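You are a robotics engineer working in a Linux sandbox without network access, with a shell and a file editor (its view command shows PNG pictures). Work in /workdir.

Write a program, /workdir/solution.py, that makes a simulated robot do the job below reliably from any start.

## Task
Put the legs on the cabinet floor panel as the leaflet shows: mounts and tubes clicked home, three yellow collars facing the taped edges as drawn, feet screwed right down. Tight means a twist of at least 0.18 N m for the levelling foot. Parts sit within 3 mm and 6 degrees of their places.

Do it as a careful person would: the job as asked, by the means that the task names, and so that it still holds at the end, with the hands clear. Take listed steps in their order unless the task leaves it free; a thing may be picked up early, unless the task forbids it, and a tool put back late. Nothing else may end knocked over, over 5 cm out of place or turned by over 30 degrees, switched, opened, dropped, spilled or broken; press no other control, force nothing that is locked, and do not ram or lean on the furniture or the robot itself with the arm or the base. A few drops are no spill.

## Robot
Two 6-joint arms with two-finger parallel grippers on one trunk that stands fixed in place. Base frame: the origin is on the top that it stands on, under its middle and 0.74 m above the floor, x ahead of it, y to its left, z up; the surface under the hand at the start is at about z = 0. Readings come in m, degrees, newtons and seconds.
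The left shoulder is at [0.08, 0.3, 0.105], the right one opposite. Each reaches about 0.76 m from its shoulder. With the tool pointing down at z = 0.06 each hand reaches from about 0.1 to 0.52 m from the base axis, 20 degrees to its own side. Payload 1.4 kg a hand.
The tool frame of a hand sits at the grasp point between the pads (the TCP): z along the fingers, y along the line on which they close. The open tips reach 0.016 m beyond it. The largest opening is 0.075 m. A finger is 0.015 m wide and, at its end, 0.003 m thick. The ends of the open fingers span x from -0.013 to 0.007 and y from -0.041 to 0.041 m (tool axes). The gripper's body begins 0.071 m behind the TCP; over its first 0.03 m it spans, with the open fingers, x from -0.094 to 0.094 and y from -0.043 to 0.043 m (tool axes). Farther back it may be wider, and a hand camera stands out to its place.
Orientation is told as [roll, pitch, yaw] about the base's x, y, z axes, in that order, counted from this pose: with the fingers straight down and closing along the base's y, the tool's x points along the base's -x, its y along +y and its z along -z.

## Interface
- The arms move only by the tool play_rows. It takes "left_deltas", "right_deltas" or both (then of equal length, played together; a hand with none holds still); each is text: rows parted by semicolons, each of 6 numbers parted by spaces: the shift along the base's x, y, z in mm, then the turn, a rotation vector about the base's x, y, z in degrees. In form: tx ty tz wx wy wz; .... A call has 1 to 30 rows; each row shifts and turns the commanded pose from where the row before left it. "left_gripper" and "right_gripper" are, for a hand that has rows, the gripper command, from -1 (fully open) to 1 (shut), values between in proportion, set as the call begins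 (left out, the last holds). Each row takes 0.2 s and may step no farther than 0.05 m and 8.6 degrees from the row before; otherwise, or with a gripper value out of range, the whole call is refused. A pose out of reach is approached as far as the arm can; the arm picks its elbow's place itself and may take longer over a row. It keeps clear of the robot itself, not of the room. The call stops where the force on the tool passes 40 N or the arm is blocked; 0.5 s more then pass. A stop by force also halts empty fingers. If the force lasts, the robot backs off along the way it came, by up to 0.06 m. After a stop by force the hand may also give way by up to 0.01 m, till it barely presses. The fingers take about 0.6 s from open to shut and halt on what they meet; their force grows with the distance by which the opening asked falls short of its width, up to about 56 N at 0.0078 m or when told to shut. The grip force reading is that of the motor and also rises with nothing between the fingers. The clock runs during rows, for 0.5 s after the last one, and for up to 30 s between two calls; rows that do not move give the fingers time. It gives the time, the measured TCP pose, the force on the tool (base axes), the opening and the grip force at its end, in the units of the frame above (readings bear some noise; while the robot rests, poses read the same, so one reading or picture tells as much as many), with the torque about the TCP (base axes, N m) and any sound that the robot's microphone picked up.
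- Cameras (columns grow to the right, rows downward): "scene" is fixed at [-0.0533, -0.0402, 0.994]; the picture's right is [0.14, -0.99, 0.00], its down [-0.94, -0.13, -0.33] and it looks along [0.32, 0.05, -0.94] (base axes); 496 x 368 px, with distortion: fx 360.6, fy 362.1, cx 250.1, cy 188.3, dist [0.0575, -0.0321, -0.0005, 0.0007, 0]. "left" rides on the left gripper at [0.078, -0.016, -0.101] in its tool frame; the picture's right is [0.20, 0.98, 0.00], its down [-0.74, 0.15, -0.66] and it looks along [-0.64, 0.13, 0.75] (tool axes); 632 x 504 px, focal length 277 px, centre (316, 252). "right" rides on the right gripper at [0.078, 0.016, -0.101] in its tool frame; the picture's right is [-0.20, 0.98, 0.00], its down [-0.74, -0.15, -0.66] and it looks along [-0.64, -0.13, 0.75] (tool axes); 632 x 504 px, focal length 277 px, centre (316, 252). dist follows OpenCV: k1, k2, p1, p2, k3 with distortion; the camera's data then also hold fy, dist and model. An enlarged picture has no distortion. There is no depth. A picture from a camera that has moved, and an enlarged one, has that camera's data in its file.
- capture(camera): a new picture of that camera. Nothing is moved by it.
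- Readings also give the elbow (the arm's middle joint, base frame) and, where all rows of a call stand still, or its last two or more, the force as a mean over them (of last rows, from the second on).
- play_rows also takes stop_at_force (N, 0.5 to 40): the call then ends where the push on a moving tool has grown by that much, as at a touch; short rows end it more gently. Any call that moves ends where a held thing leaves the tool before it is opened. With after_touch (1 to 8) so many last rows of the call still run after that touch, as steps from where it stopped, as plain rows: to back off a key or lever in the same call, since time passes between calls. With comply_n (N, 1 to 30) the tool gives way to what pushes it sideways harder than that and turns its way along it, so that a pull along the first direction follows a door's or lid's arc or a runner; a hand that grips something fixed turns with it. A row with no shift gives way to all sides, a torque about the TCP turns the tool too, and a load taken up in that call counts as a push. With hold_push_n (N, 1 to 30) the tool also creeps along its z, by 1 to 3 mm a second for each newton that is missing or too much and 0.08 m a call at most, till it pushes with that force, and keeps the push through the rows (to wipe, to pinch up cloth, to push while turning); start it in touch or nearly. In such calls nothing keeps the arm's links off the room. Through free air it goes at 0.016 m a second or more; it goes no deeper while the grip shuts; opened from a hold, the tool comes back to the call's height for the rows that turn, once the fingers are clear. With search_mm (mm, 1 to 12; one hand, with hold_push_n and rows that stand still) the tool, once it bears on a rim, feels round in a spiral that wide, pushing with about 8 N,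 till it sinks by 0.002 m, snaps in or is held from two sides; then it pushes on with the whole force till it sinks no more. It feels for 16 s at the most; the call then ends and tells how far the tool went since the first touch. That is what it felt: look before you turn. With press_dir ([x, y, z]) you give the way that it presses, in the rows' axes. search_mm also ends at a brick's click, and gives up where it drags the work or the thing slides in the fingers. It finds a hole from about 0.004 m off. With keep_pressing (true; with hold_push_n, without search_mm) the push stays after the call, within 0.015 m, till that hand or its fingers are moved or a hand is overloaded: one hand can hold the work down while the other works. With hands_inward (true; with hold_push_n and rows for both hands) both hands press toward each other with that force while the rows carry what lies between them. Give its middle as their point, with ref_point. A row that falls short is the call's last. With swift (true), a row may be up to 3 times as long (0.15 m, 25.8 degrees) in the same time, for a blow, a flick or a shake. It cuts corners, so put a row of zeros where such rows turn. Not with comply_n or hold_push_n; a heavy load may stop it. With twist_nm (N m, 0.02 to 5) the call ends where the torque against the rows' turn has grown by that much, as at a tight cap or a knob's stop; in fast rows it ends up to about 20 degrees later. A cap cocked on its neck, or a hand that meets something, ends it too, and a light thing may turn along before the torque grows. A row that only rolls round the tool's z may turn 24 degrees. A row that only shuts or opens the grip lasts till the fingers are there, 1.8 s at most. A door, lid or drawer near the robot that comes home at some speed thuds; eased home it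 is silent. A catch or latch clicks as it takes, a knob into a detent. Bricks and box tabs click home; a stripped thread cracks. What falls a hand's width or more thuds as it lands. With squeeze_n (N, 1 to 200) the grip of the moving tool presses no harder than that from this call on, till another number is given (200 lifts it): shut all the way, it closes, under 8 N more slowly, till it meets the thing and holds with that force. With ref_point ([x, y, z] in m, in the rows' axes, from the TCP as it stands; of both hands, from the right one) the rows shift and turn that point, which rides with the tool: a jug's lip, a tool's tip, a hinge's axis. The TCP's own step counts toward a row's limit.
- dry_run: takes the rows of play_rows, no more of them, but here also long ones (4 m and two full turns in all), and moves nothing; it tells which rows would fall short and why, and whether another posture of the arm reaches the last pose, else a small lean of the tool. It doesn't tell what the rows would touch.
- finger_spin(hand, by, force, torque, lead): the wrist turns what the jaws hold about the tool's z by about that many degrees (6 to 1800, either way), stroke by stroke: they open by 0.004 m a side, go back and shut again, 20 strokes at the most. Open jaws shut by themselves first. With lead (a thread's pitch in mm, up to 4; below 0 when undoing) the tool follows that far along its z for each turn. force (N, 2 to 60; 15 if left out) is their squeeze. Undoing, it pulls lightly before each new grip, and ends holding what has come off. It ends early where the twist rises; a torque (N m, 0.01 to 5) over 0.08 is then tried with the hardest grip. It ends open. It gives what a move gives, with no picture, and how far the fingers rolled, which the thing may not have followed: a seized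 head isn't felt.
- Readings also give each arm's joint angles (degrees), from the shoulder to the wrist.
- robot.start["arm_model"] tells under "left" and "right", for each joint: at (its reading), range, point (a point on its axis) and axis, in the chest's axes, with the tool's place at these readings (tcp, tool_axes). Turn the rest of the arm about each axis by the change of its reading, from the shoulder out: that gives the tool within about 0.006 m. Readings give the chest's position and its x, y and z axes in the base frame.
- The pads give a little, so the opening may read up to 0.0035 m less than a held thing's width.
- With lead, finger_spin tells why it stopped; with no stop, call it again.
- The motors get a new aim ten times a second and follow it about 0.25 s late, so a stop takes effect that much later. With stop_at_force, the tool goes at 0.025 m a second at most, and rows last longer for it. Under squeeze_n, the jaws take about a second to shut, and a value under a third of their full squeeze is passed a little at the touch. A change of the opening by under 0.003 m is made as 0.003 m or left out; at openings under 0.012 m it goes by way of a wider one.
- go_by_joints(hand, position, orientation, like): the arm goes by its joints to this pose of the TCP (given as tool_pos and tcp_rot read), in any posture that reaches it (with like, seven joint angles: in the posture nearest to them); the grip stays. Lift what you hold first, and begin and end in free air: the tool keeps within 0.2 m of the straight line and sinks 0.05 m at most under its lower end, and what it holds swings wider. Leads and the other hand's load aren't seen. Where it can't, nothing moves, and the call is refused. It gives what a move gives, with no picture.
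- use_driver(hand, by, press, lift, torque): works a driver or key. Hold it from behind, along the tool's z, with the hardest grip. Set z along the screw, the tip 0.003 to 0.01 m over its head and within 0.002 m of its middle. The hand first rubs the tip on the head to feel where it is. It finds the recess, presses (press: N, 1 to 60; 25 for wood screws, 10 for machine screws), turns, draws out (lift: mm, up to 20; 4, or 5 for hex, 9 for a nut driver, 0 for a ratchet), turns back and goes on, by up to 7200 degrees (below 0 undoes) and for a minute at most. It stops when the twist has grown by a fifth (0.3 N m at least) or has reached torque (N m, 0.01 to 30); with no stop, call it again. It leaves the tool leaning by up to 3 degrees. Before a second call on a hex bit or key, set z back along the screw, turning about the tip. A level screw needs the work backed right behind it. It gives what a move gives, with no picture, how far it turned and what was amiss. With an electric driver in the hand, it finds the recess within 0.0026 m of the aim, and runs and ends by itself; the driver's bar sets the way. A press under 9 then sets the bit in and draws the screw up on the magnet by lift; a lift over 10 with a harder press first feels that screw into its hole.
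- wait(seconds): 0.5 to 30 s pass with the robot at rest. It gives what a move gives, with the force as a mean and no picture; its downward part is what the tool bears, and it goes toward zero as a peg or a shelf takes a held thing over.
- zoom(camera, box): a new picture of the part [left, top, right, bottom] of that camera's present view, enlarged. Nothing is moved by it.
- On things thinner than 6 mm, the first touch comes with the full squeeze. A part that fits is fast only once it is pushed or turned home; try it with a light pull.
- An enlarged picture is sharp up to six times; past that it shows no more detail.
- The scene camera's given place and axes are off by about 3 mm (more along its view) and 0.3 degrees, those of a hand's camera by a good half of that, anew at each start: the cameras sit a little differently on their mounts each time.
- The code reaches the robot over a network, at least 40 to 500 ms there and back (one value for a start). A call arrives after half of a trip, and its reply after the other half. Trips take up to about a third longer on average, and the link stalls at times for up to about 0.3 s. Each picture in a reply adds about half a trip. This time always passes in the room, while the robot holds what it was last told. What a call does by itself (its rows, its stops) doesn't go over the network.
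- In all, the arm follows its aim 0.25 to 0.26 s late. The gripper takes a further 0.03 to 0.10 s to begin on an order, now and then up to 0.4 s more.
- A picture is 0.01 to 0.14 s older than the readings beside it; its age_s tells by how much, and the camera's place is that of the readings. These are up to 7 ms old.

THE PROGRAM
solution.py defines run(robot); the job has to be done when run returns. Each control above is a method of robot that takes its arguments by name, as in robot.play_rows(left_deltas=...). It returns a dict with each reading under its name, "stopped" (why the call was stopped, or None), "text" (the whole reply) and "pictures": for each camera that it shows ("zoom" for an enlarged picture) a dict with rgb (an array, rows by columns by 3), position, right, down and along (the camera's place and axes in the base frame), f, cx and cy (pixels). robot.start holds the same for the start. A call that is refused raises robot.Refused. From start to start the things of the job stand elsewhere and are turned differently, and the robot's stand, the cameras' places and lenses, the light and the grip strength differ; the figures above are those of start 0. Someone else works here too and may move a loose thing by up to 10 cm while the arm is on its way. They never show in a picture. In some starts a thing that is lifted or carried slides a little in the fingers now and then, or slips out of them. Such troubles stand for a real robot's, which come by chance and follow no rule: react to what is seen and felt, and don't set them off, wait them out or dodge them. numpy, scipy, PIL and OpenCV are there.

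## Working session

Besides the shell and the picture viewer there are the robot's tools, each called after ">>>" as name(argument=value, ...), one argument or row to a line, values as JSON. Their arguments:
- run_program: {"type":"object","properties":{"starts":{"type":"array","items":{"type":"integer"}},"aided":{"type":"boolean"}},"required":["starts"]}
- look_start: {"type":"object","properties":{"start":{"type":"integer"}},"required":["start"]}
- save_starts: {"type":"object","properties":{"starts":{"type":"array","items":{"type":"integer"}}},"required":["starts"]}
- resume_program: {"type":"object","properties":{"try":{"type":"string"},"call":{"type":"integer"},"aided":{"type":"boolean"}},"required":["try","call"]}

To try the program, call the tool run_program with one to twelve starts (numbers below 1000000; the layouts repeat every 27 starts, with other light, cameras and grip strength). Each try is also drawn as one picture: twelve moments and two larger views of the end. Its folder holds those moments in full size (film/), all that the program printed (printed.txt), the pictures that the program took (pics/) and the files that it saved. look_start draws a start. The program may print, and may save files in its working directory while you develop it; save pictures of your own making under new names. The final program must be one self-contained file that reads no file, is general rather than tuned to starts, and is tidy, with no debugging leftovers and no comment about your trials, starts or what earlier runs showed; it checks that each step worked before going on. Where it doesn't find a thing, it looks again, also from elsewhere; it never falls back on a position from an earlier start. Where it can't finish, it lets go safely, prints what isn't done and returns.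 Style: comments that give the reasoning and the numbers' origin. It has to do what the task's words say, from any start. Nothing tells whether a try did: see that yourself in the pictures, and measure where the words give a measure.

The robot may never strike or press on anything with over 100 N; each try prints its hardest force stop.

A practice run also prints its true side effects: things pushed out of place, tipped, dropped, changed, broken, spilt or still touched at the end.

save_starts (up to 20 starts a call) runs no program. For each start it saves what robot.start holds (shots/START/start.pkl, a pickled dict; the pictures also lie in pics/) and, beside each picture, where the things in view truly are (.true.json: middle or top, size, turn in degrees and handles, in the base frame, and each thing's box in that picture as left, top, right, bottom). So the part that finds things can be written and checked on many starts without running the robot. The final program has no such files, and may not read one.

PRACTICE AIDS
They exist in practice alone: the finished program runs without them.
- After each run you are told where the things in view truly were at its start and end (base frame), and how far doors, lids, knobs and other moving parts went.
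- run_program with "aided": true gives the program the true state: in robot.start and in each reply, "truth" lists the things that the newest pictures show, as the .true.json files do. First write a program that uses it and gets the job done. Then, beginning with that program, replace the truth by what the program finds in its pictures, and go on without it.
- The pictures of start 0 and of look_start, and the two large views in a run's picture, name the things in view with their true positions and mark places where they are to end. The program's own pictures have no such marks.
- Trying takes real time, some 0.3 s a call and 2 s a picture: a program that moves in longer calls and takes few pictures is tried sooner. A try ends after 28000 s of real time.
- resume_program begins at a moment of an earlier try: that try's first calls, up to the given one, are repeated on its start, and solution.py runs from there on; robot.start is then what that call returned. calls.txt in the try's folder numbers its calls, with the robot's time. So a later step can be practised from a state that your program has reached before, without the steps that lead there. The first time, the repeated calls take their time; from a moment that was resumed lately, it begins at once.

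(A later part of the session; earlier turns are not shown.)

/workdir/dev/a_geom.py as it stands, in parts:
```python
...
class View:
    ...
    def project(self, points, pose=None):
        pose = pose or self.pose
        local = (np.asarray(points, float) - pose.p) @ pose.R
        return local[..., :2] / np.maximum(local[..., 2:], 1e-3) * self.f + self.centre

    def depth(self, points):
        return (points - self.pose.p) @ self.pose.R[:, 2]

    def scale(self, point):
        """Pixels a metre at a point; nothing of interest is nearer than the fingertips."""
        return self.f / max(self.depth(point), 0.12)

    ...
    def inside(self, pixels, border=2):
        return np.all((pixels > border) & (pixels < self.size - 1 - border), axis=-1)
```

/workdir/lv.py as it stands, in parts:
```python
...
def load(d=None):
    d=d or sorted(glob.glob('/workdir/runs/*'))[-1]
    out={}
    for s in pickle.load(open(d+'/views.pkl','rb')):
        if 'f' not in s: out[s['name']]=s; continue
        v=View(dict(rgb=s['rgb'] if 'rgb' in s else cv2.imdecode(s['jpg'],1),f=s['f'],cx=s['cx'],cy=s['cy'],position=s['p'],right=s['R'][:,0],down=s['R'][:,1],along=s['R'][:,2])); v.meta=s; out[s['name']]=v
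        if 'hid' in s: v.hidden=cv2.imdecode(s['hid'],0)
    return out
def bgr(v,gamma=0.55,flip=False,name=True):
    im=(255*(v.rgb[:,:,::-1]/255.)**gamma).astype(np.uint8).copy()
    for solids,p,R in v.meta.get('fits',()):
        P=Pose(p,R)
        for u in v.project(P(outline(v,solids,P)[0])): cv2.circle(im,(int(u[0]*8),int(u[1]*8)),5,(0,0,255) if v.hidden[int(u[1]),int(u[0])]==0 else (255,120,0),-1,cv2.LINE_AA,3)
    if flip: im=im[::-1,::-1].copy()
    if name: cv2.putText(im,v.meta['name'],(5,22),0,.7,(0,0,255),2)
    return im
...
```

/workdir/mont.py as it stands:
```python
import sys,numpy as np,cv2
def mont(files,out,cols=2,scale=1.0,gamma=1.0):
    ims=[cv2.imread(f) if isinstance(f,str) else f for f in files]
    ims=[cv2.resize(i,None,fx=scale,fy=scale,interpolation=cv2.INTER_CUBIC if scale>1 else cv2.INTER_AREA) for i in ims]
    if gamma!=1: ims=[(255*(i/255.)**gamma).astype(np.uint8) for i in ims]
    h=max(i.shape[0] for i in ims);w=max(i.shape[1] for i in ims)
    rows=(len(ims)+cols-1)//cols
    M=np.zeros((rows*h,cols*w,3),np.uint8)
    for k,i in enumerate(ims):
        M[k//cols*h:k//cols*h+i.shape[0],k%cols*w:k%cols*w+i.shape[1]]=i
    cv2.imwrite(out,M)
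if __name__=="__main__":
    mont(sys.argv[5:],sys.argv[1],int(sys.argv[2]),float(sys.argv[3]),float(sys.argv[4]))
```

>>> run_program(
  starts=[3,6,7,10,11,15,16,17,18,19,4,9],
  aided=true,
)

```text
start 3: the program ran to its end; ended at 966 s after 651 calls; force stops 0; side effects: none; picture: runs/046_start3/film.png
truly, at the start (base frame, m): cabinet floor panel middle [0.35, 0.036, 0.009], turned -88.0 degrees; plinth collar middle [0.412, 0.243, 0.012], turned -76.0 degrees; plinth collar middle [0.437, 0.351, 0.012], turned -120.0 degrees; plinth collar middle [0.492, 0.231, 0.012], turned 3.0 degrees; leg mount middle [0.123, 0.195, 0.018], turned -97.0 degrees; leg tube middle [0.383, -0.159, 0.052], turned -81.0 degrees; levelling foot middle [0.122, -0.12, 0.021], turned -70.0 degrees; leg mount middle [0.21, 0.281, 0.018], turned -106.0 degrees; leg tube middle [0.393, -0.256, 0.052], turned -94.0 degrees; levelling foot middle [0.206, -0.229, 0.021], turned -105.0 degrees; leg mount middle [0.311, 0.243, 0.018], turned -82.0 degrees; leg tube middle [0.469, -0.145, 0.052], turned -106.0 degrees; levelling foot middle [0.306, -0.164, 0.021], turned -90.0 degrees; leg mount middle [0.319, 0.326, 0.018], turned -83.0 degrees; leg tube middle [0.497, -0.229, 0.052], turned -75.0 degrees; levelling foot middle [0.305, -0.257, 0.021], turned -87.0 degrees
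truly, at the end (base frame, m): cabinet floor panel middle [0.351, 0.036, 0.009], turned -88.0 degrees; plinth collar middle [0.412, 0.243, 0.012], turned -76.0 degrees; plinth collar middle [0.437, 0.351, 0.012], turned -120.0 degrees; plinth collar middle [0.492, 0.231, 0.012], turned 3.0 degrees; leg mount middle [0.26, 0.125, 0.027], turned -88.0 degrees; leg tube middle [0.26, 0.125, 0.074], turned -29.0 degrees; levelling foot middle [0.122, -0.12, 0.021], turned -70.0 degrees; leg mount middle [0.443, -0.052, 0.027], turned -178.0 degrees; leg tube middle [0.267, -0.059, 0.074], turned -47.0 degrees; levelling foot middle [0.206, -0.229, 0.021], turned -105.0 degrees; leg mount middle [0.436, 0.131, 0.027], turned -88.0 degrees; leg tube middle [0.443, -0.052, 0.074], turned -92.0 degrees; levelling foot middle [0.306, -0.164, 0.021], turned -90.0 degrees; leg mount middle [0.267, -0.059, 0.027], turned -177.0 degrees; leg tube middle [0.501, -0.166, 0.021], turned -27.0 degrees; levelling foot middle [0.305, -0.257, 0.021], turned -87.0 degrees
Looking again: stopped in row 4 (right hand): the held thing left the tool; the commanded pose is now the measured one.
Looking again: there is no tube within reach.
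Looking again: there is no tube within reach.
Looking again: there is no tube within reach.
Looking again: there is no tube within reach.
Looking again: there is no tube within reach.
Not done: a collar isn't fitted; a foot isn't fitted; a tube isn't fitted.

start 6: the program ran to its end; ended at 1967 s after 1237 calls; force stops 0; side effects: none; picture: runs/046_start6/film.png
truly, at the start (base frame, m): cabinet floor panel middle [0.304, 0.038, 0.009], turned -94.0 degrees; plinth collar middle [0.421, 0.222, 0.012], turned -88.0 degrees; plinth collar middle [0.352, 0.355, 0.012], turned -91.0 degrees; plinth collar middle [0.484, 0.212, 0.012], turned 1.0 degrees; leg mount middle [0.156, 0.236, 0.018], turned -93.0 degrees; leg tube middle [0.397, -0.156, 0.052], turned -86.0 degrees; levelling foot middle [0.189, -0.153, 0.021], turned -82.0 degrees; leg mount middle [0.163, 0.331, 0.018], turned -94.0 degrees; leg tube middle [0.392, -0.234, 0.052], turned -85.0 degrees; levelling foot middle [0.229, -0.271, 0.021], turned -101.0 degrees; leg mount middle [0.282, 0.242, 0.018], turned -112.0 degrees; leg tube middle [0.492, -0.144, 0.052], turned -92.0 degrees; levelling foot middle [0.298, -0.153, 0.021], turned -92.0 degrees; leg mount middle [0.248, 0.328, 0.018], turned -88.0 degrees; leg tube middle [0.499, -0.221, 0.052], turned -84.0 degrees; levelling foot middle [0.316, -0.255, 0.021], turned -61.0 degrees
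truly, at the end (base frame, m): cabinet floor panel middle [0.304, 0.038, 0.009], turned -94.0 degrees; plinth collar middle [0.217, 0.137, 0.096], turned -95.0 degrees; plinth collar middle [0.203, -0.046, 0.096], turned -94.0 degrees; plinth collar middle [0.385, -0.067, 0.096], turned -5.0 degrees; leg mount middle [0.21, -0.048, 0.027], turned 176.0 degrees; leg tube middle [0.399, 0.123, 0.074], turned -6.0 degrees; levelling foot middle [0.224, 0.136, 0.121], turned -57.0 degrees; leg mount middle [0.224, 0.136, 0.027], turned 174.0 degrees; leg tube middle [0.21, -0.048, 0.074], turned -43.0 degrees; levelling foot middle [0.386, -0.061, 0.121], turned -114.0 degrees; leg mount middle [0.386, -0.061, 0.027], turned -94.0 degrees; leg tube middle [0.224, 0.136, 0.074], turned -42.0 degrees; levelling foot middle [0.399, 0.123, 0.121], turned -31.0 degrees; leg mount middle [0.399, 0.123, 0.027], turned -94.0 degrees; leg tube middle [0.386, -0.061, 0.074], turned -57.0 degrees; levelling foot middle [0.21, -0.048, 0.121], turned -78.0 degrees
Looking again: a pose is out of reach.
Looking again: a collar isn't where it was.
Looking again: stopped in row 6 (left hand): the held thing left the tool; the commanded pose is now the measured one.
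Done: four legs are clicked home, with their collars and tight feet.

start 7: the program ran to its end; ended at 1685 s after 1103 calls; force stops 0; side effects: none; picture: runs/046_start7/film.png
truly, at the start (base frame, m): cabinet floor panel middle [0.292, 0.152, 0.009], turned -88.0 degrees; plinth collar middle [0.374, 0.333, 0.012], turned -89.0 degrees; plinth collar middle [0.458, 0.426, 0.012], turned -86.0 degrees; plinth collar middle [0.499, 0.355, 0.012], turned 23.0 degrees; leg mount middle [0.202, 0.34, 0.018], turned -72.0 degrees; leg tube middle [0.476, 0.053, 0.052], turned -86.0 degrees; levelling foot middle [0.104, 0.009, 0.021], turned -88.0 degrees; leg mount middle [0.177, 0.439, 0.018], turned -94.0 degrees; leg tube middle [0.396, -0.117, 0.052], turned -86.0 degrees; levelling foot middle [0.106, -0.088, 0.021], turned -67.0 degrees; leg mount middle [0.3, 0.335, 0.018], turned -95.0 degrees; leg tube middle [0.474, -0.032, 0.052], turned -71.0 degrees; levelling foot middle [0.252, -0.048, 0.021], turned -98.0 degrees; leg mount middle [0.277, 0.449, 0.018], turned -87.0 degrees; leg tube middle [0.485, -0.147, 0.052], turned -101.0 degrees; levelling foot middle [0.307, -0.155, 0.021], turned -95.0 degrees
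truly, at the end (base frame, m): cabinet floor panel middle [0.292, 0.152, 0.009], turned -88.0 degrees; plinth collar middle [0.201, 0.057, 0.096], turned -88.0 degrees; plinth collar middle [0.196, 0.241, 0.096], turned -90.0 degrees; plinth collar middle [0.384, 0.056, 0.096], turned 3.0 degrees; leg mount middle [0.208, 0.057, 0.027], turned -178.0 degrees; leg tube middle [0.202, 0.241, 0.074], turned -59.0 degrees; levelling foot middle [0.208, 0.057, 0.121], turned -54.0 degrees; leg mount middle [0.378, 0.247, 0.027], turned -178.0 degrees; leg tube middle [0.208, 0.057, 0.074], turned -39.0 degrees; levelling foot middle [0.378, 0.247, 0.121], turned 4.0 degrees; leg mount middle [0.202, 0.241, 0.027], turned -89.0 degrees; leg tube middle [0.378, 0.247, 0.074], turned -56.0 degrees; levelling foot middle [0.202, 0.241, 0.121], turned -76.0 degrees; leg mount middle [0.384, 0.063, 0.027], turned -178.0 degrees; leg tube middle [0.384, 0.063, 0.074], turned -64.0 degrees; levelling foot middle [0.384, 0.063, 0.121], turned -73.0 degrees
Looking again: stopped in row 5 (left hand): the held thing left the tool; the commanded pose is now the measured one.
Done: four legs are clicked home, with their collars and tight feet.

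start 10: the program ran to its end; ended at 1711 s after 1087 calls; force stops 0; side effects: none; picture: runs/046_start10/film.png
truly, at the start (base frame, m): cabinet floor panel middle [0.336, 0.05, 0.009], turned -95.0 degrees; plinth collar middle [0.418, 0.248, 0.012], turned -93.0 degrees; plinth collar middle [0.42, 0.323, 0.012], turned -128.0 degrees; plinth collar middle [0.492, 0.264, 0.012], turned -4.0 degrees; leg mount middle [0.173, 0.256, 0.018], turned -93.0 degrees; leg tube middle [0.383, -0.158, 0.052], turned -99.0 degrees; levelling foot middle [0.11, -0.122, 0.021], turned -73.0 degrees; leg mount middle [0.158, 0.337, 0.018], turned -91.0 degrees; leg tube middle [0.376, -0.249, 0.053], turned -90.0 degrees; levelling foot middle [0.205, -0.179, 0.021], turned -77.0 degrees; leg mount middle [0.292, 0.251, 0.018], turned -96.0 degrees; leg tube middle [0.495, -0.144, 0.052], turned -75.0 degrees; levelling foot middle [0.291, -0.151, 0.021], turned -97.0 degrees; leg mount middle [0.281, 0.333, 0.018], turned -101.0 degrees; leg tube middle [0.491, -0.236, 0.052], turned -68.0 degrees; levelling foot middle [0.257, -0.262, 0.021], turned -90.0 degrees
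truly, at the end (base frame, m): cabinet floor panel middle [0.336, 0.05, 0.009], turned -95.0 degrees; plinth collar middle [0.233, -0.032, 0.096], turned -95.0 degrees; plinth collar middle [0.251, 0.152, 0.096], turned -96.0 degrees; plinth collar middle [0.414, -0.058, 0.096], turned -5.0 degrees; leg mount middle [0.24, -0.033, 0.027], turned 175.0 degrees; leg tube middle [0.433, 0.133, 0.074], turned -27.0 degrees; levelling foot middle [0.257, 0.15, 0.121], turned -23.0 degrees; leg mount middle [0.415, -0.05, 0.027], turned 175.0 degrees; leg tube middle [0.24, -0.033, 0.074], turned -47.0 degrees; levelling foot middle [0.433, 0.133, 0.121], turned -29.0 degrees; leg mount middle [0.257, 0.15, 0.027], turned -96.0 degrees; leg tube middle [0.257, 0.15, 0.074], turned -30.0 degrees; levelling foot middle [0.24, -0.033, 0.121], turned -71.0 degrees; leg mount middle [0.433, 0.133, 0.027], turned -96.0 degrees; leg tube middle [0.415, -0.05, 0.074], turned -39.0 degrees; levelling foot middle [0.415, -0.05, 0.121], turned -46.0 degrees
Done: four legs are clicked home, with their collars and tight feet.

start 11: the program ran to its end; ended at 1688 s after 1081 calls; force stops 0; side effects: none; picture: runs/046_start11/film.png
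truly, at the start (base frame, m): cabinet floor panel middle [0.288, 0.131, 0.009], turned -90.0 degrees; plinth collar middle [0.391, 0.344, 0.012], turned -68.0 degrees; plinth collar middle [0.479, 0.439, 0.012], turned -132.0 degrees; plinth collar middle [0.488, 0.32, 0.012], turned -17.0 degrees; leg mount middle [0.168, 0.323, 0.018], turned -83.0 degrees; leg tube middle [0.381, -0.041, 0.052], turned -98.0 degrees; levelling foot middle [0.084, 0.054, 0.021], turned -86.0 degrees; leg mount middle [0.202, 0.435, 0.018], turned -119.0 degrees; leg tube middle [0.38, -0.109, 0.052], turned -108.0 degrees; levelling foot middle [0.165, -0.108, 0.021], turned -63.0 degrees; leg mount middle [0.304, 0.321, 0.018], turned -63.0 degrees; leg tube middle [0.474, 0.011, 0.052], turned -115.0 degrees; levelling foot middle [0.279, -0.052, 0.021], turned -86.0 degrees; leg mount middle [0.325, 0.43, 0.018], turned -82.0 degrees; leg tube middle [0.473, -0.151, 0.052], turned -81.0 degrees; levelling foot middle [0.261, -0.134, 0.021], turned -104.0 degrees
truly, at the end (base frame, m): cabinet floor panel middle [0.288, 0.131, 0.009], turned -90.0 degrees; plinth collar middle [0.195, 0.04, 0.096], turned -88.0 degrees; plinth collar middle [0.194, 0.223, 0.096], turned -92.0 degrees; plinth collar middle [0.377, 0.033, 0.096], turned 0.0 degrees; leg mount middle [0.201, 0.039, 0.027], turned -180.0 degrees; leg tube middle [0.201, 0.223, 0.074], turned -65.0 degrees; levelling foot middle [0.377, 0.04, 0.121], turned 13.0 degrees; leg mount middle [0.377, 0.224, 0.027], turned -90.0 degrees; leg tube middle [0.201, 0.039, 0.074], turned -95.0 degrees; levelling foot middle [0.377, 0.224, 0.121], turned 5.0 degrees; leg mount middle [0.201, 0.223, 0.027], turned -91.0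 degrees; leg tube middle [0.377, 0.224, 0.074], turned -67.0 degrees; levelling foot middle [0.201, 0.039, 0.121], turned -56.0 degrees; leg mount middle [0.377, 0.04, 0.027], turned -180.0 degrees; leg tube middle [0.377, 0.04, 0.074], turned -53.0 degrees; levelling foot middle [0.201, 0.223, 0.121], turned -77.0 degrees
Done: four legs are clicked home, with their collars and tight feet.

start 15: the program ran to its end; ended at 1586 s after 1030 calls; force stops 0; side effects: none; picture: runs/046_start15/film.png
truly, at the start (base frame, m): cabinet floor panel middle [0.336, 0.147, 0.009], turned -86.0 degrees; plinth collar middle [0.423, 0.35, 0.012], turned -86.0 degrees; plinth collar middle [0.386, 0.446, 0.012], turned -78.0 degrees; plinth collar middle [0.488, 0.335, 0.012], turned 8.0 degrees; leg mount middle [0.142, 0.216, 0.018], turned -110.0 degrees; leg tube middle [0.383, -0.043, 0.052], turned -93.0 degrees; levelling foot middle [0.176, -0.04, 0.021], turned -90.0 degrees; leg mount middle [0.198, 0.343, 0.018], turned -101.0 degrees; leg tube middle [0.382, -0.162, 0.052], turned -98.0 degrees; levelling foot middle [0.192, -0.17, 0.021], turned -73.0 degrees; leg mount middle [0.305, 0.336, 0.018], turned -83.0 degrees; leg tube middle [0.481, -0.034, 0.052], turned -82.0 degrees; levelling foot middle [0.264, -0.052, 0.021], turned -106.0 degrees; leg mount middle [0.263, 0.441, 0.018], turned -77.0 degrees; leg tube middle [0.489, -0.146, 0.052], turned -98.0 degrees; levelling foot middle [0.285, -0.156, 0.021], turned -79.0 degrees
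truly, at the end (base frame, m): cabinet floor panel middle [0.336, 0.147, 0.009], turned -86.0 degrees; plinth collar middle [0.249, 0.049, 0.096], turned -86.0 degrees; plinth collar middle [0.237, 0.233, 0.096], turned -86.0 degrees; plinth collar middle [0.431, 0.055, 0.096], turned 5.0 degrees; leg mount middle [0.419, 0.245, 0.027], turned -86.0 degrees; leg tube middle [0.243, 0.234, 0.074], turned -63.0 degrees; levelling foot middle [0.419, 0.245, 0.121], turned -26.0 degrees; leg mount middle [0.243, 0.234, 0.027], turned -176.0 degrees; leg tube middle [0.431, 0.061, 0.074], turned -81.0 degrees; levelling foot middle [0.255, 0.05, 0.121], turned -59.0 degrees; leg mount middle [0.255, 0.05, 0.027], turned -177.0 degrees; leg tube middle [0.419, 0.245, 0.074], turned -54.0 degrees; levelling foot middle [0.243, 0.234, 0.121], turned -85.0 degrees; leg mount middle [0.431, 0.061, 0.027], turned -176.0 degrees; leg tube middle [0.255, 0.05, 0.074], turned -50.0 degrees; levelling foot middle [0.431, 0.061, 0.121], turned -55.0 degrees
Done: four legs are clicked home, with their collars and tight feet.

start 16: the program ran to its end; ended at 1704 s after 1111 calls; force stops 0; side effects: none; picture: runs/046_start16/film.png
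truly, at the start (base frame, m): cabinet floor panel middle [0.273, 0.045, 0.009], turned -95.0 degrees; plinth collar middle [0.469, 0.148, 0.012], turned -102.0 degrees; plinth collar middle [0.38, 0.241, 0.012], turned -93.0 degrees; plinth collar middle [0.517, 0.271, 0.012], turned -6.0 degrees; leg mount middle [0.19, 0.255, 0.018], turned -91.0 degrees; leg tube middle [0.499, -0.041, 0.052], turned -113.0 degrees; levelling foot middle [0.227, -0.152, 0.021], turned -90.0 degrees; leg mount middle [0.162, 0.344, 0.018], turned -93.0 degrees; leg tube middle [0.382, -0.216, 0.052], turned -83.0 degrees; levelling foot middle [0.229, -0.273, 0.021], turned -92.0 degrees; leg mount middle [0.291, 0.248, 0.018], turned -77.0 degrees; leg tube middle [0.478, -0.146, 0.052], turned -93.0 degrees; levelling foot middle [0.325, -0.144, 0.021], turned -98.0 degrees; leg mount middle [0.248, 0.347, 0.018], turned -67.0 degrees; leg tube middle [0.464, -0.253, 0.052], turned -126.0 degrees; levelling foot middle [0.306, -0.25, 0.021], turned -73.0 degrees
truly, at the end (base frame, m): cabinet floor panel middle [0.273, 0.045, 0.009], turned -95.0 degrees; plinth collar middle [0.173, -0.038, 0.096], turned -95.0 degrees; plinth collar middle [0.187, 0.144, 0.096], turned -95.0 degrees; plinth collar middle [0.353, -0.063, 0.096], turned -5.0 degrees; leg mount middle [0.179, -0.039, 0.027], turned 175.0 degrees; leg tube middle [0.37, 0.129, 0.074], turned -101.0 degrees; levelling foot middle [0.37, 0.129, 0.121], turned -79.0 degrees; leg mount middle [0.194, 0.144, 0.027], turned -95.0 degrees; leg tube middle [0.179, -0.039, 0.074], turned -26.0 degrees; levelling foot middle [0.354, -0.054, 0.121], turned -72.0 degrees; leg mount middle [0.354, -0.054, 0.027],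 turned -95.0 degrees; leg tube middle [0.354, -0.054, 0.074], turned -79.0 degrees; levelling foot middle [0.194, 0.144, 0.121], turned -87.0 degrees; leg mount middle [0.37, 0.129, 0.027], turned -95.0 degrees; leg tube middle [0.194, 0.144, 0.074], turned -55.0 degrees; levelling foot middle [0.179, -0.039, 0.121], turned -73.0 degrees
Looking again: a foot isn't where it was.
Done: four legs are clicked home, with their collars and tight feet.

start 17: the program ran to its end; ended at 1951 s after 1038 calls; force stops 0; side effects: none; picture: runs/046_start17/film.png
truly, at the start (base frame, m): cabinet floor panel middle [0.355, 0.054, 0.009], turned -90.0 degrees; plinth collar middle [0.411, 0.243, 0.012], turned -75.0 degrees; plinth collar middle [0.449, 0.34, 0.012], turned -115.0 degrees; plinth collar middle [0.486, 0.247, 0.012], turned 7.0 degrees; leg mount middle [0.085, 0.149, 0.018], turned -50.0 degrees; leg tube middle [0.372, -0.132, 0.052], turned -103.0 degrees; levelling foot middle [0.161, -0.026, 0.021], turned -105.0 degrees; leg mount middle [0.193, 0.259, 0.018], turned -92.0 degrees; leg tube middle [0.389, -0.209, 0.052], turned -118.0 degrees; levelling foot middle [0.207, -0.133, 0.021], turned -91.0 degrees; leg mount middle [0.315, 0.24, 0.018], turned -92.0 degrees; leg tube middle [0.482, -0.155, 0.052], turned -68.0 degrees; levelling foot middle [0.285, -0.132, 0.021], turned -92.0 degrees; leg mount middle [0.325, 0.349, 0.018], turned -93.0 degrees; leg tube middle [0.493, -0.24, 0.052], turned -78.0 degrees; levelling foot middle [0.271, -0.214, 0.021], turned -98.0 degrees
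truly, at the end (base frame, m): cabinet floor panel middle [0.355, 0.054, 0.009], turned -90.0 degrees; plinth collar middle [0.258, -0.038, 0.096], turned -89.0 degrees; plinth collar middle [0.262, 0.147, 0.096], turned -90.0 degrees; plinth collar middle [0.443, -0.045, 0.096], turned 1.0 degrees; leg mount middle [0.444, 0.146, 0.027], turned 0.0 degrees; leg tube middle [0.444, 0.146, 0.074], turned -42.0 degrees; levelling foot middle [0.268, 0.147, 0.121], turned -6.0 degrees; leg mount middle [0.268, 0.147, 0.027], turned 180.0 degrees; leg tube middle [0.267, -0.037, 0.074], turned -86.0 degrees; levelling foot middle [0.443, -0.038, 0.121], turned -82.0 degrees; leg mount middle [0.267, -0.037, 0.027], turned 180.0 degrees; leg tube middle [0.443, -0.038, 0.074], turned -63.0 degrees; levelling foot middle [0.444, 0.146, 0.121], turned -68.0 degrees; leg mount middle [0.443, -0.038, 0.027], turned 180.0 degrees; leg tube middle [0.268, 0.147, 0.074], turned -17.0 degrees; levelling foot middle [0.267, -0.037, 0.121], turned -84.0 degrees
Done: four legs are clicked home, with their collars and tight feet.

start 18: the program ran to its end; ended at 1983 s after 1031 calls; force stops 0; side effects: none; picture: runs/046_start18/film.png
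truly, at the start (base frame, m): cabinet floor panel middle [0.307, 0.043, 0.009], turned -97.0 degrees; plinth collar middle [0.403, 0.231, 0.012], turned -80.0 degrees; plinth collar middle [0.366, 0.325, 0.012], turned -83.0 degrees; plinth collar middle [0.45, 0.317, 0.012], turned -17.0 degrees; leg mount middle [0.105, 0.137, 0.018], turned -116.0 degrees; leg tube middle [0.38, -0.151, 0.052], turned -81.0 degrees; levelling foot middle [0.21, -0.155, 0.021], turned -85.0 degrees; leg mount middle [0.183, 0.342, 0.018], turned -63.0 degrees; leg tube middle [0.375, -0.215, 0.052], turned -90.0 degrees; levelling foot middle [0.216, -0.232, 0.021], turned -91.0 degrees; leg mount middle [0.32, 0.238, 0.018], turned -84.0 degrees; leg tube middle [0.447, -0.15, 0.052], turned -107.0 degrees; levelling foot middle [0.296, -0.153, 0.021], turned -90.0 degrees; leg mount middle [0.224, 0.245, 0.018], turned -89.0 degrees; leg tube middle [0.446, -0.282, 0.052], turned -94.0 degrees; levelling foot middle [0.309, -0.231, 0.021], turned -94.0 degrees
truly, at the end (base frame, m): cabinet floor panel middle [0.307, 0.043, 0.009], turned -97.0 degrees; plinth collar middle [0.203, -0.037, 0.096], turned -96.0 degrees; plinth collar middle [0.225, 0.146, 0.096], turned -97.0 degrees; plinth collar middle [0.384, -0.066, 0.096], turned -6.0 degrees; leg mount middle [0.385, -0.059, 0.027], turned 173.0 degrees; leg tube middle [0.406, 0.124, 0.074], turned -17.0 degrees; levelling foot middle [0.406, 0.124, 0.121], turned -68.0 degrees; leg mount middle [0.231, 0.144, 0.027], turned -7.0 degrees; leg tube middle [0.231, 0.144, 0.074], turned -70.0 degrees; levelling foot middle [0.21, -0.038, 0.121], turned -25.0 degrees; leg mount middle [0.406, 0.124, 0.027], turned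 -97.0 degrees; leg tube middle [0.385, -0.059, 0.074], turned -91.0 degrees; levelling foot middle [0.231, 0.144, 0.121], turned -39.0 degrees; leg mount middle [0.21, -0.038, 0.027], turned 173.0 degrees; leg tube middle [0.21, -0.038, 0.074], turned -31.0 degrees; levelling foot middle [0.385, -0.059, 0.121], turned -71.0 degrees
Done: four legs are clicked home, with their collars and tight feet.

start 19: the program ran to its end; ended at 1137 s after 702 calls; force stops 0; side effects: none; picture: runs/046_start19/film.png
truly, at the start (base frame, m): cabinet floor panel middle [0.3, 0.049, 0.009], turned -87.0 degrees; plinth collar middle [0.369, 0.248, 0.012], turned -89.0 degrees; plinth collar middle [0.392, 0.332, 0.012], turned -106.0 degrees; plinth collar middle [0.464, 0.283, 0.012], turned 1.0 degrees; leg mount middle [0.108, 0.158, 0.018], turned -69.0 degrees; leg tube middle [0.366, -0.133, 0.052], turned -89.0 degrees; levelling foot middle [0.192, -0.147, 0.021], turned -56.0 degrees; leg mount middle [0.227, 0.32, 0.018], turned -72.0 degrees; leg tube middle [0.403, -0.213, 0.052], turned -95.0 degrees; levelling foot middle [0.109, -0.165, 0.021], turned -95.0 degrees; leg mount middle [0.287, 0.237, 0.018], turned -91.0 degrees; leg tube middle [0.495, -0.086, 0.052], turned -102.0 degrees; levelling foot middle [0.286, -0.157, 0.021], turned -99.0 degrees; leg mount middle [0.313, 0.349, 0.018], turned -85.0 degrees; leg tube middle [0.495, -0.175, 0.052], turned -66.0 degrees; levelling foot middle [0.293, -0.257, 0.021], turned -70.0 degrees
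truly, at the end (base frame, m): cabinet floor panel middle [0.3, 0.05, 0.009], turned -87.0 degrees; plinth collar middle [0.369, 0.248, 0.012], turned -89.0 degrees; plinth collar middle [0.392, 0.332, 0.012], turned -106.0 degrees; plinth collar middle [0.464, 0.283, 0.012], turned 1.0 degrees; leg mount middle [0.218, -0.047, 0.027], turned -87.0 degrees; leg tube middle [0.393, -0.038, 0.074], turned -61.0 degrees; levelling foot middle [0.192, -0.147, 0.021], turned -56.0 degrees; leg mount middle [0.208, 0.137, 0.027], turned -177.0 degrees; leg tube middle [0.218, -0.047, 0.074], turned -54.0 degrees; levelling foot middle [0.109, -0.165, 0.021], turned -95.0 degrees; leg mount middle [0.384, 0.146, 0.027], turned -87.0 degrees; leg tube middle [0.208, 0.137, 0.074], turned -61.0 degrees; levelling foot middle [0.286, -0.157, 0.021], turned -99.0 degrees; leg mount middle [0.393, -0.038, 0.027], turned -177.0 degrees; leg tube middle [0.524, -0.105, 0.02], turned -18.0 degrees; levelling foot middle [0.293, -0.257, 0.021], turned -70.0 degrees
Looking again: a mount isn't where it was.
Looking again: stopped in row 4 (right hand): the held thing left the tool; the commanded pose is now the measured one.
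Looking again: there is no tube within reach.
Looking again: there is no tube within reach.
Looking again: there is no tube within reach.
Looking again: there is no tube within reach.
Looking again: there is no tube within reach.
Not done: a collar isn't fitted; a foot isn't fitted; a tube isn't fitted.

start 4: the program ran to its end; ended at 2243 s after 1208 calls; force stops 0; side effects: none; picture: runs/046_start4/film.png
truly, at the start (base frame, m): cabinet floor panel middle [0.358, 0.057, 0.009], turned -92.0 degrees; plinth collar middle [0.398, 0.238, 0.012], turned -86.0 degrees; plinth collar middle [0.368, 0.332, 0.012], turned -118.0 degrees; plinth collar middle [0.469, 0.322, 0.012], turned -10.0 degrees; leg mount middle [0.148, 0.173, 0.018], turned -97.0 degrees; leg tube middle [0.374, -0.155, 0.052], turned -99.0 degrees; levelling foot middle [0.209, -0.153, 0.021], turned -118.0 degrees; leg mount middle [0.182, 0.263, 0.018], turned -110.0 degrees; leg tube middle [0.387, -0.243, 0.052], turned -75.0 degrees; levelling foot middle [0.115, -0.162, 0.021], turned -56.0 degrees; leg mount middle [0.291, 0.253, 0.018], turned -82.0 degrees; leg tube middle [0.47, -0.137, 0.052], turned -124.0 degrees; levelling foot middle [0.295, -0.133, 0.021], turned -80.0 degrees; leg mount middle [0.25, 0.353, 0.018], turned -80.0 degrees; leg tube middle [0.519, -0.218, 0.052], turned -112.0 degrees; levelling foot middle [0.25, -0.244, 0.021], turned -94.0 degrees
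truly, at the end (base frame, m): cabinet floor panel middle [0.358, 0.057, 0.009], turned -92.0 degrees; plinth collar middle [0.268, 0.154, 0.096], turned -92.0 degrees; plinth collar middle [0.262, -0.032, 0.096], turned -92.0 degrees; plinth collar middle [0.443, -0.045, 0.096], turned -2.0 degrees; leg mount middle [0.268, -0.032, 0.027], turned -92.0 degrees; leg tube middle [0.451, 0.146, 0.074], turned -74.0 degrees; levelling foot middle [0.451, 0.146, 0.121], turned -70.0 degrees; leg mount middle [0.275, 0.152, 0.027], turned -92.0 degrees; leg tube middle [0.268, -0.032, 0.074], turned -25.0 degrees; levelling foot middle [0.268, -0.032, 0.121], turned -37.0 degrees; leg mount middle [0.451, 0.146, 0.027], turned -92.0 degrees; leg tube middle [0.444, -0.038, 0.074], turned -106.0 degrees; levelling foot middle [0.275, 0.152, 0.121], turned -73.0 degrees; leg mount middle [0.444, -0.038, 0.027], turned 178.0 degrees; leg tube middle [0.275, 0.152, 0.074], turned -57.0 degrees; levelling foot middle [0.444, -0.038, 0.121], turned -49.0 degrees
Looking again: stopped in row 7 (right hand): the held thing left the tool; the commanded pose is now the measured one.
Done: four legs are clicked home, with their collars and tight feet.

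start 9: the program ran to its end; ended at 3031 s after 1947 calls; force stops 0; side effects: none; picture: runs/046_start9/film.png
truly, at the start (base frame, m): cabinet floor panel middle [0.365, 0.04, 0.009], turned -85.0 degrees; plinth collar middle [0.424, 0.236, 0.012], turned -78.0 degrees; plinth collar middle [0.468, 0.324, 0.012], turned -104.0 degrees; plinth collar middle [0.49, 0.253, 0.012], turned 0.0 degrees; leg mount middle [0.127, 0.145, 0.018], turned -105.0 degrees; leg tube middle [0.385, -0.159, 0.052], turned -89.0 degrees; levelling foot middle [0.126, -0.141, 0.021], turned -94.0 degrees; leg mount middle [0.208, 0.307, 0.018], turned -127.0 degrees; leg tube middle [0.394, -0.246, 0.052], turned -102.0 degrees; levelling foot middle [0.171, -0.234, 0.021], turned -74.0 degrees; leg mount middle [0.329, 0.243, 0.018], turned -88.0 degrees; leg tube middle [0.465, -0.144, 0.052], turned -86.0 degrees; levelling foot middle [0.302, -0.147, 0.021], turned -90.0 degrees; leg mount middle [0.306, 0.35, 0.018], turned -94.0 degrees; leg tube middle [0.486, -0.219, 0.052], turned -69.0 degrees; levelling foot middle [0.284, -0.231, 0.021], turned -91.0 degrees
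truly, at the end (base frame, m): cabinet floor panel middle [0.365, 0.04, 0.009], turned -85.0 degrees; plinth collar middle [0.264, 0.125, 0.096], turned -90.0 degrees; plinth collar middle [0.278, -0.059, 0.096], turned -86.0 degrees; plinth collar middle [0.461, -0.051, 0.096], turned 3.0 degrees; leg mount middle [0.461, -0.044, 0.027], turned -175.0 degrees; leg tube middle [0.446, 0.139, 0.074], turned 12.0 degrees; levelling foot middle [0.271, 0.125, 0.121], turned 41.0 degrees; leg mount middle [0.446, 0.139, 0.027], turned -175.0 degrees; leg tube middle [0.286, -0.059, 0.074], turned -61.0 degrees; levelling foot middle [0.286, -0.059, 0.121], turned -24.0 degrees; leg mount middle [0.271, 0.125, 0.027], turned -86.0 degrees; leg tube middle [0.461, -0.044, 0.074], turned -77.0 degrees; levelling foot middle [0.461, -0.044, 0.121], turned -145.0 degrees; leg mount middle [0.286, -0.059, 0.027], turned 95.0 degrees; leg tube middle [0.271, 0.125, 0.074], turned -13.0 degrees; levelling foot middle [0.446, 0.139, 0.121], turned -30.0 degrees
Looking again: stopped in row 7 (right hand): the held thing left the tool; the commanded pose is now the measured one.
Looking again: a pose is out of reach.
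Looking again: the left hand is held up 55 mm short.
Done: four legs are clicked home, with their collars and tight feet.
```

```bash
cd /workdir; for s in 3 6 7 19 4 9 16; do echo "== $s"; grep -v "true\|^@" runs/046_start$s/log.txt | grep -B5 -A3 "TROUBLE" | grep -v "^--" | cut -c1-210 | head -$([ $s = 3 -o $s = 19 ] && echo 16 || echo 34); done; for d in runs/046*; do echo $d snaps $(grep -o snap $d/log.txt | wc -l) pops $(grep -o "pop" $d/log.txt | wc -l) $(tail -1 $d/log.txt); done
```

```text
== 3
   home -0.8 [-0.4 -0.6  3. ] 6
MOVE tube 3 right 0.7 [ 497.43 -230.51   -0.2 ] lean 20 t 388.6 plans 0
   loose 0.99 0.25 [0.69 0.8  0.29] 0.2
   grip 0.0341 [-0.7 -0.5 -0.1] [-0.11  0.69  1.16]
   ! 288 stopped : stopped in row 4 (right hand): the held thing left the tool; the commanded pose is now the measured one
TROUBLE stopped in row 4 (right hand): the held thing left the tool; the commanded pose is now the measured one
   panel again [351.92  34.89  18.  ] 2.0 1.0
survey 8 9 0.408 [('c', 422, 241, -1), ('c', 493, 237, 0), ('c', 445, 347, 0), ('t', 384, -160, -1), ('f', 206, -230, -1), ('f', 306, -258, -2), ('f', 122, -121, -1), ('f', 307, -164, -1)]
survey 8 9 0.408 [('c', 420, 244, 2), ('c', 492, 237, 1), ('c', 444, 347, 0), ('t', 383, -160, -1), ('f', 306, -259, -1), ('f', 206, -230, -2), ('f', 122, -121, -1), ('f', 307, -165, -1)]
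      press 23 [-1.3 -0.9 20.2] 109.4 6
      press 28 [-0.4 -1.6 23.5] 104.4 6
   ! 385 heard : snap
      press 33 [ 0.6  0.6 27.5] 101.4 7
   home -1.5 [-2.8 -4.4  5.9] 7
TROUBLE there is no tube within reach
   panel again [352.04  35.    18.  ] 2.0 0.99
== 6
MOVE mount 0 left 0.6 [281.49 242.41   0.34] lean 15 t 208.2 plans 0
   loose 0.92 0.22 [ 1.34 -0.37 -0.45] 0.6
   grip 0.0435 [0.9 0.1 1.6] [-0.65  1.66  0.07]
   held 0.69 0.14 [-10.03   5.99   9.34] [ -0.98 -14.09  -1.6 ] y 5.53
   panel 1.0 0.25 [-1.73 -0.89 -0.33] -0.15
TROUBLE a pose is out of reach
   panel again [305.73  38.31  18.  ] -4.0 1.0
   held 1.0 0.17 [  9.7   -6.26 -10.4 ] [ 1.14 13.64  1.19] y -0.14
survey 13 13 0.412 [('c', 359, 356, 1), ('c', 483, 220, -1), ('c', 430, 223, 1), ('t', 396, -232, -1), ('t', 399, -154, 0), ('t', 495, -142, -1), ('m', 162, 329, -1), ('t', 501, -218, 2), ('f', 301, -152, -1), 
   ! 410 heard : snap
      press 23 [ 1.8 -1.1 22.2] 103.7 8
   home -0.5 [ 1.9 -0.9  6.7] 8
MOVE collar 2 left 0.7 [429.73 223.32   1.41] lean 15 t 596.5 plans 0
   loose 0.14 0.26 [ 7.11 -5.88  1.13] 8.6
TROUBLE a collar isn't where it was
   panel again [305.88  38.42  18.  ] -4.0 1.0
survey 7 7 0.412 [('c', 420, 317, -1), ('c', 482, 219, -1), ('c', 358, 356, 1), ('f', 191, -152, -1), ('f', 301, -152, -1), ('f', 320, -254, -1), ('f', 232, -271, -1)]
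MOVE collar 3 left 0.5 [419.87 317.27  -0.64] lean 8 t 635.9 plans 0
   home -0.1 [ 0.7 -1.9  3.3] 8
MOVE collar 0 left 10.8 [482.25 218.89  -0.58] lean 30 t 777.9 plans 0
   loose 0.84 0.28 [ 2.11 -2.01 -0.13] 5.2
   grip 0.0419 [ 1.  -0.5  0.3] [-0.69  0.64  0.51]
   ! 538 stopped : stopped in row 6 (left hand): the held thing left the tool; the commanded pose is now the measured one
TROUBLE stopped in row 6 (left hand): the held thing left the tool; the commanded pose is now the measured one
   panel again [305.92  38.45  18.  ] -4.0 0.88
survey 5 5 0.412 [('c', 476, 231, 0), ('f', 191, -152, 0), ('f', 301, -152, 0), ('f', 320, -254, -1), ('f', 232, -271, 0)]
MOVE collar None left 9.9 [475.73 231.24  -0.28] lean 25 t 843.6 plans 0
== 7
   home -1.2 [ 3.2 -1.4  2.8] 8
MOVE collar 2 left 2.4 [380.12 332.02   2.06] lean 0 t 531.5 plans 0
   loose 0.62 0.31 [ 1.11 -0.7   0.62] -0.2
   grip 0.0425 [0.9 0.3 1.5] [0.05 0.61 0.73]
   ! 388 stopped : stopped in row 5 (left hand): the held thing left the tool; the commanded pose is now the measured one
TROUBLE stopped in row 5 (left hand): the held thing left the tool; the commanded pose is now the measured one
   panel again [292.8  151.78  18.  ] 2.1 0.87
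survey 5 5 0.512 [('c', 412, 342, 0), ('f', 253, -49, 0), ('f', 308, -156, -1), ('f', 104, 8, -1), ('f', 106, -89, -1)]
MOVE collar 2 left 0.7 [411.72 341.99  -0.13] lean 8 t 579.1 plans 0
== 19
   ! 125 heard : snap
      press 16 [-1.4 -0.2 17.1] 41.4 2
   home -0.1 [ 0.2 -1.   5.2] 2
MOVE mount 3 left 0.4 [236.   320.94  -0.8 ] lean 8 t 207.1 plans 0
   loose 0.08 0.22 [-2.71 -1.05 -0.2 ] -7.2
TROUBLE a mount isn't where it was
   panel again [309.89  50.1   18.  ] 2.5 0.99
survey 13 13 0.408 [('c', 411, 331, 0), ('c', 470, 289, 0), ('c', 386, 249, 2), ('t', 376, -132, -1), ('t', 505, -85, -2), ('t', 412, -213, -1), ('f', 295, -157, -2), ('f', 200, -147, -1), ('m', 323, 350, -1), 
MOVE mount 0 left 2.1 [322.78 350.46  -1.01] lean 25 t 248.5 plans 0
   home -0.5 [0.8 2.7 7.6] 5
MOVE tube 0 right 0.4 [ 505.31 -174.41   -1.57] lean 15 t 448.8 plans 0
   loose 0.97 0.24 [-0.    0.25  1.56] -0.5
   grip 0.0342 [ 1.8 -0.4  0.7] [-0.99  0.45  0.71]
   ! 289 stopped : stopped in row 4 (right hand): the held thing left the tool; the commanded pose is now the measured one
TROUBLE stopped in row 4 (right hand): the held thing left the tool; the commanded pose is now the measured one
   panel again [309.87  51.34  18.  ] 2.8 0.99
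== 4
   held 0.77 0.2 [-2.39 -0.19  3.21] [ 0.61 -2.3   1.3 ] y -0.13
MOVE collar 0 right 1.8 [354.83  55.21  18.  ] lean 25 t 638.6 plans 0
   loose 0.89 0.27 [ 0.71 -1.29 -2.91] -0.7
   grip 0.0423 [ 0.  -1.1  1.5] [-0.97 -0.34 -1.01]
   ! 515 stopped : stopped in row 7 (right hand): the held thing left the tool; the commanded pose is now the measured one
TROUBLE stopped in row 7 (right hand): the held thing left the tool; the commanded pose is now the measured one
   panel again [354.8  55.7  18. ] -2.4 0.81
survey 5 5 0.408 [('f', 109, -163, 0), ('f', 245, -244, -1), ('f', 204, -153, -1), ('c', 370, 42, 20), ('f', 290, -133, -1)]
MOVE collar None right 5.1 [369.54  42.01  19.7 ] lean 15 t 936.9 plans 0
== 9
   held 0.77 0.21 [-2.18  0.13  4.89] [ 0.07 -1.65  1.44] y 0.03
MOVE collar 0 right 2.9 [367.82  41.11  18.  ] lean 35 t 490.5 plans 0
   loose 0.92 0.26 [ 1.3  -0.26 -2.14] -0.4
   grip 0.0418 [-0.3 -0.8  0.3] [-0.67  0.18  0.88]
   ! 495 stopped : stopped in row 7 (right hand): the held thing left the tool; the commanded pose is now the measured one
TROUBLE stopped in row 7 (right hand): the held thing left the tool; the commanded pose is now the measured one
   panel again [367.54  42.06  18.  ] 5.0 0.85
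survey 5 5 0.412 [('c', 373, 33, 20), ('f', 174, -233, 0), ('f', 288, -230, -1), ('f', 306, -145, -1), ('f', 129, -141, 0)]
MOVE collar None right 4.9 [372.75  33.47  19.94] lean 15 t 765.1 plans 0
   sunk 14 [ 1.08 -2.44 38.96] [ 2.  -1.2  4. ]
   aim (-1.5, 0) [ 1.31  1.05 49.04]
   sunk 14 [ 1.3   1.16 39.25] [ 1.2 -0.9  3.2]
   held 0.58 0.17 [-0.89  0.27  1.21] [-0.74 -3.81 -0.29] y 1.32
   panel 0.97 0.4 [ 0.19 -0.48 -1.6 ] -0.03
TROUBLE a pose is out of reach
   panel again [367.54  42.06  18.  ] 5.0 0.85
   held 0.67 0.17 [ 5.6  -0.81 -8.16] [-1.8   5.3  -3.11] y 0.53
survey 5 5 0.412 [('c', 368, 44, 19), ('f', 174, -234, -1), ('f', 288, -230, -1), ('f', 129, -141, 0), ('f', 306, -145, -1)]
   ! 1261 left hand out of reach, approached as far as the arm can : row 1 (row 1: the arm would meet the other arm; short by 0.011 m and 2.0 degrees)
   held up 3 [ 33.05  34.05 -27.91   6.01  -0.92   5.99] [ 1.2 -2.7  1.5] [71.  49.6 43.3 44.5 86.7  4.8] _elbow: [0.0082, -0.293, 0.3591]
left joints allow a turn about the tool's z of: [120.0, 0.0]
chest position: [-0.0001, -0.0001, 0.1049]
chest axes: [[1.0, 0.0, 0.0], [0.0, 1.0, 0.0], [0.0, 0.0, 1.0]]
TROUBLE the left hand is held up 55 mm short
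   panel again [367.76  42.04  18.  ] 5.0 0.76
survey 2 2 0.412 [('f', 288, -230, -1), ('f', 306, -145, -1)]
MOVE foot 0 right 2.0 [ 305.52 -144.98   -1.26] lean 30 t 2002.5 plans 0
== 16
   panel 0.84 2.28 [-0.75  0.3  -0.72] -0.18
   fitted collar 3 0.61 0.17 [-0.15 -0.25  0.66] -0.5
   collar 3 -0.5 0.7
MOVE foot 2 right 0.5 [ 236.53 -279.58   -0.42] lean 8 t 670.0 plans 0
   loose 0.09 0.17 [ 0.6  -2.71 -0.25] 0.8
TROUBLE a foot isn't where it was
   panel again [279.33  40.39  18.  ] -4.4 0.74
survey 4 4 0.404 [('f', 313, -256, -1), ('f', 167, -207, -1), ('f', 233, -158, -1), ('f', 331, -150, -1)]
MOVE foot 0 right 0.5 [ 167.24 -207.31   -0.95] lean 15 t 734.1 plans 0
runs/046_start10 snaps 8 pops 0 end 1087 cpu 160 real 2383
runs/046_start11 snaps 10 pops 2 end 1081 cpu 125 real 2365
runs/046_start15 snaps 8 pops 0 end 1030 cpu 132 real 2249
runs/046_start16 snaps 8 pops 0 end 1111 cpu 158 real 2329
runs/046_start17 snaps 8 pops 0 end 1038 cpu 117 real 2527
runs/046_start18 snaps 8 pops 0 end 1031 cpu 147 real 2570
runs/046_start19 snaps 7 pops 0 end 702 cpu 207 real 1421
runs/046_start3 snaps 7 pops 0 end 651 cpu 164 real 1232
runs/046_start4 snaps 8 pops 0 end 1208 cpu 159 real 2806
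runs/046_start6 snaps 9 pops 1 end 1237 cpu 217 real 2634
runs/046_start7 snaps 8 pops 0 end 1103 cpu 136 real 2339
runs/046_start9 snaps 8 pops 0 end 1947 cpu 251 real 3884
```

```bash
cd /workdir && cat > cv.py <<'E'
import lv,sys,numpy as np,cv2
from mont import mont
d,tag=sys.argv[1:3]; P=np.array(list(map(float,sys.argv[3:6]))); R=float(sys.argv[6]) if len(sys.argv)>6 else .11
V=lv.load('runs/'+d); ims=[]
for n,v in V.items():
    if n.startswith(tag) and isinstance(v,lv.View) and v.depth(P)>0.05 and v.inside(v.project(P)):
        u=v.project(P); im=lv.bgr(v,name=False); r=int(R*v.scale(P))
        c=cv2.resize(cv2.getRectSubPix(im,(2*r,2*r),(float(u[0]),float(u[1]))),(260,260)); cv2.putText(c,n,(5,22),0,.6,(0,0,255),2); ims.append(c)
mont(ims[:18],'v/a.png',6,1.0)
E
grep "^@" runs/046_start3/log.txt | sed -n 8,12p; python3 - <<'E'
import lv
for s in (3,19):
    V=lv.load(f'runs/046_start{s}'); print(sorted({n.split('survey')[0] for n in V if 'survey' in n},key=int))
E
```

```text
@ 288 cpu 66 real 583
@ 387 cpu 88 real 736
@ 387 cpu 88 real 736
@ 453 cpu 107 real 842
@ 518 cpu 126 real 976
['68', '353', '453', '518', '583', '648']
['68', '166', '356', '498', '565', '632', '699']
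```

```bash
cd /workdir && python3 cv.py 046_start3 353survey 0.501 -0.166 0.02
```

```text
(no output)
```

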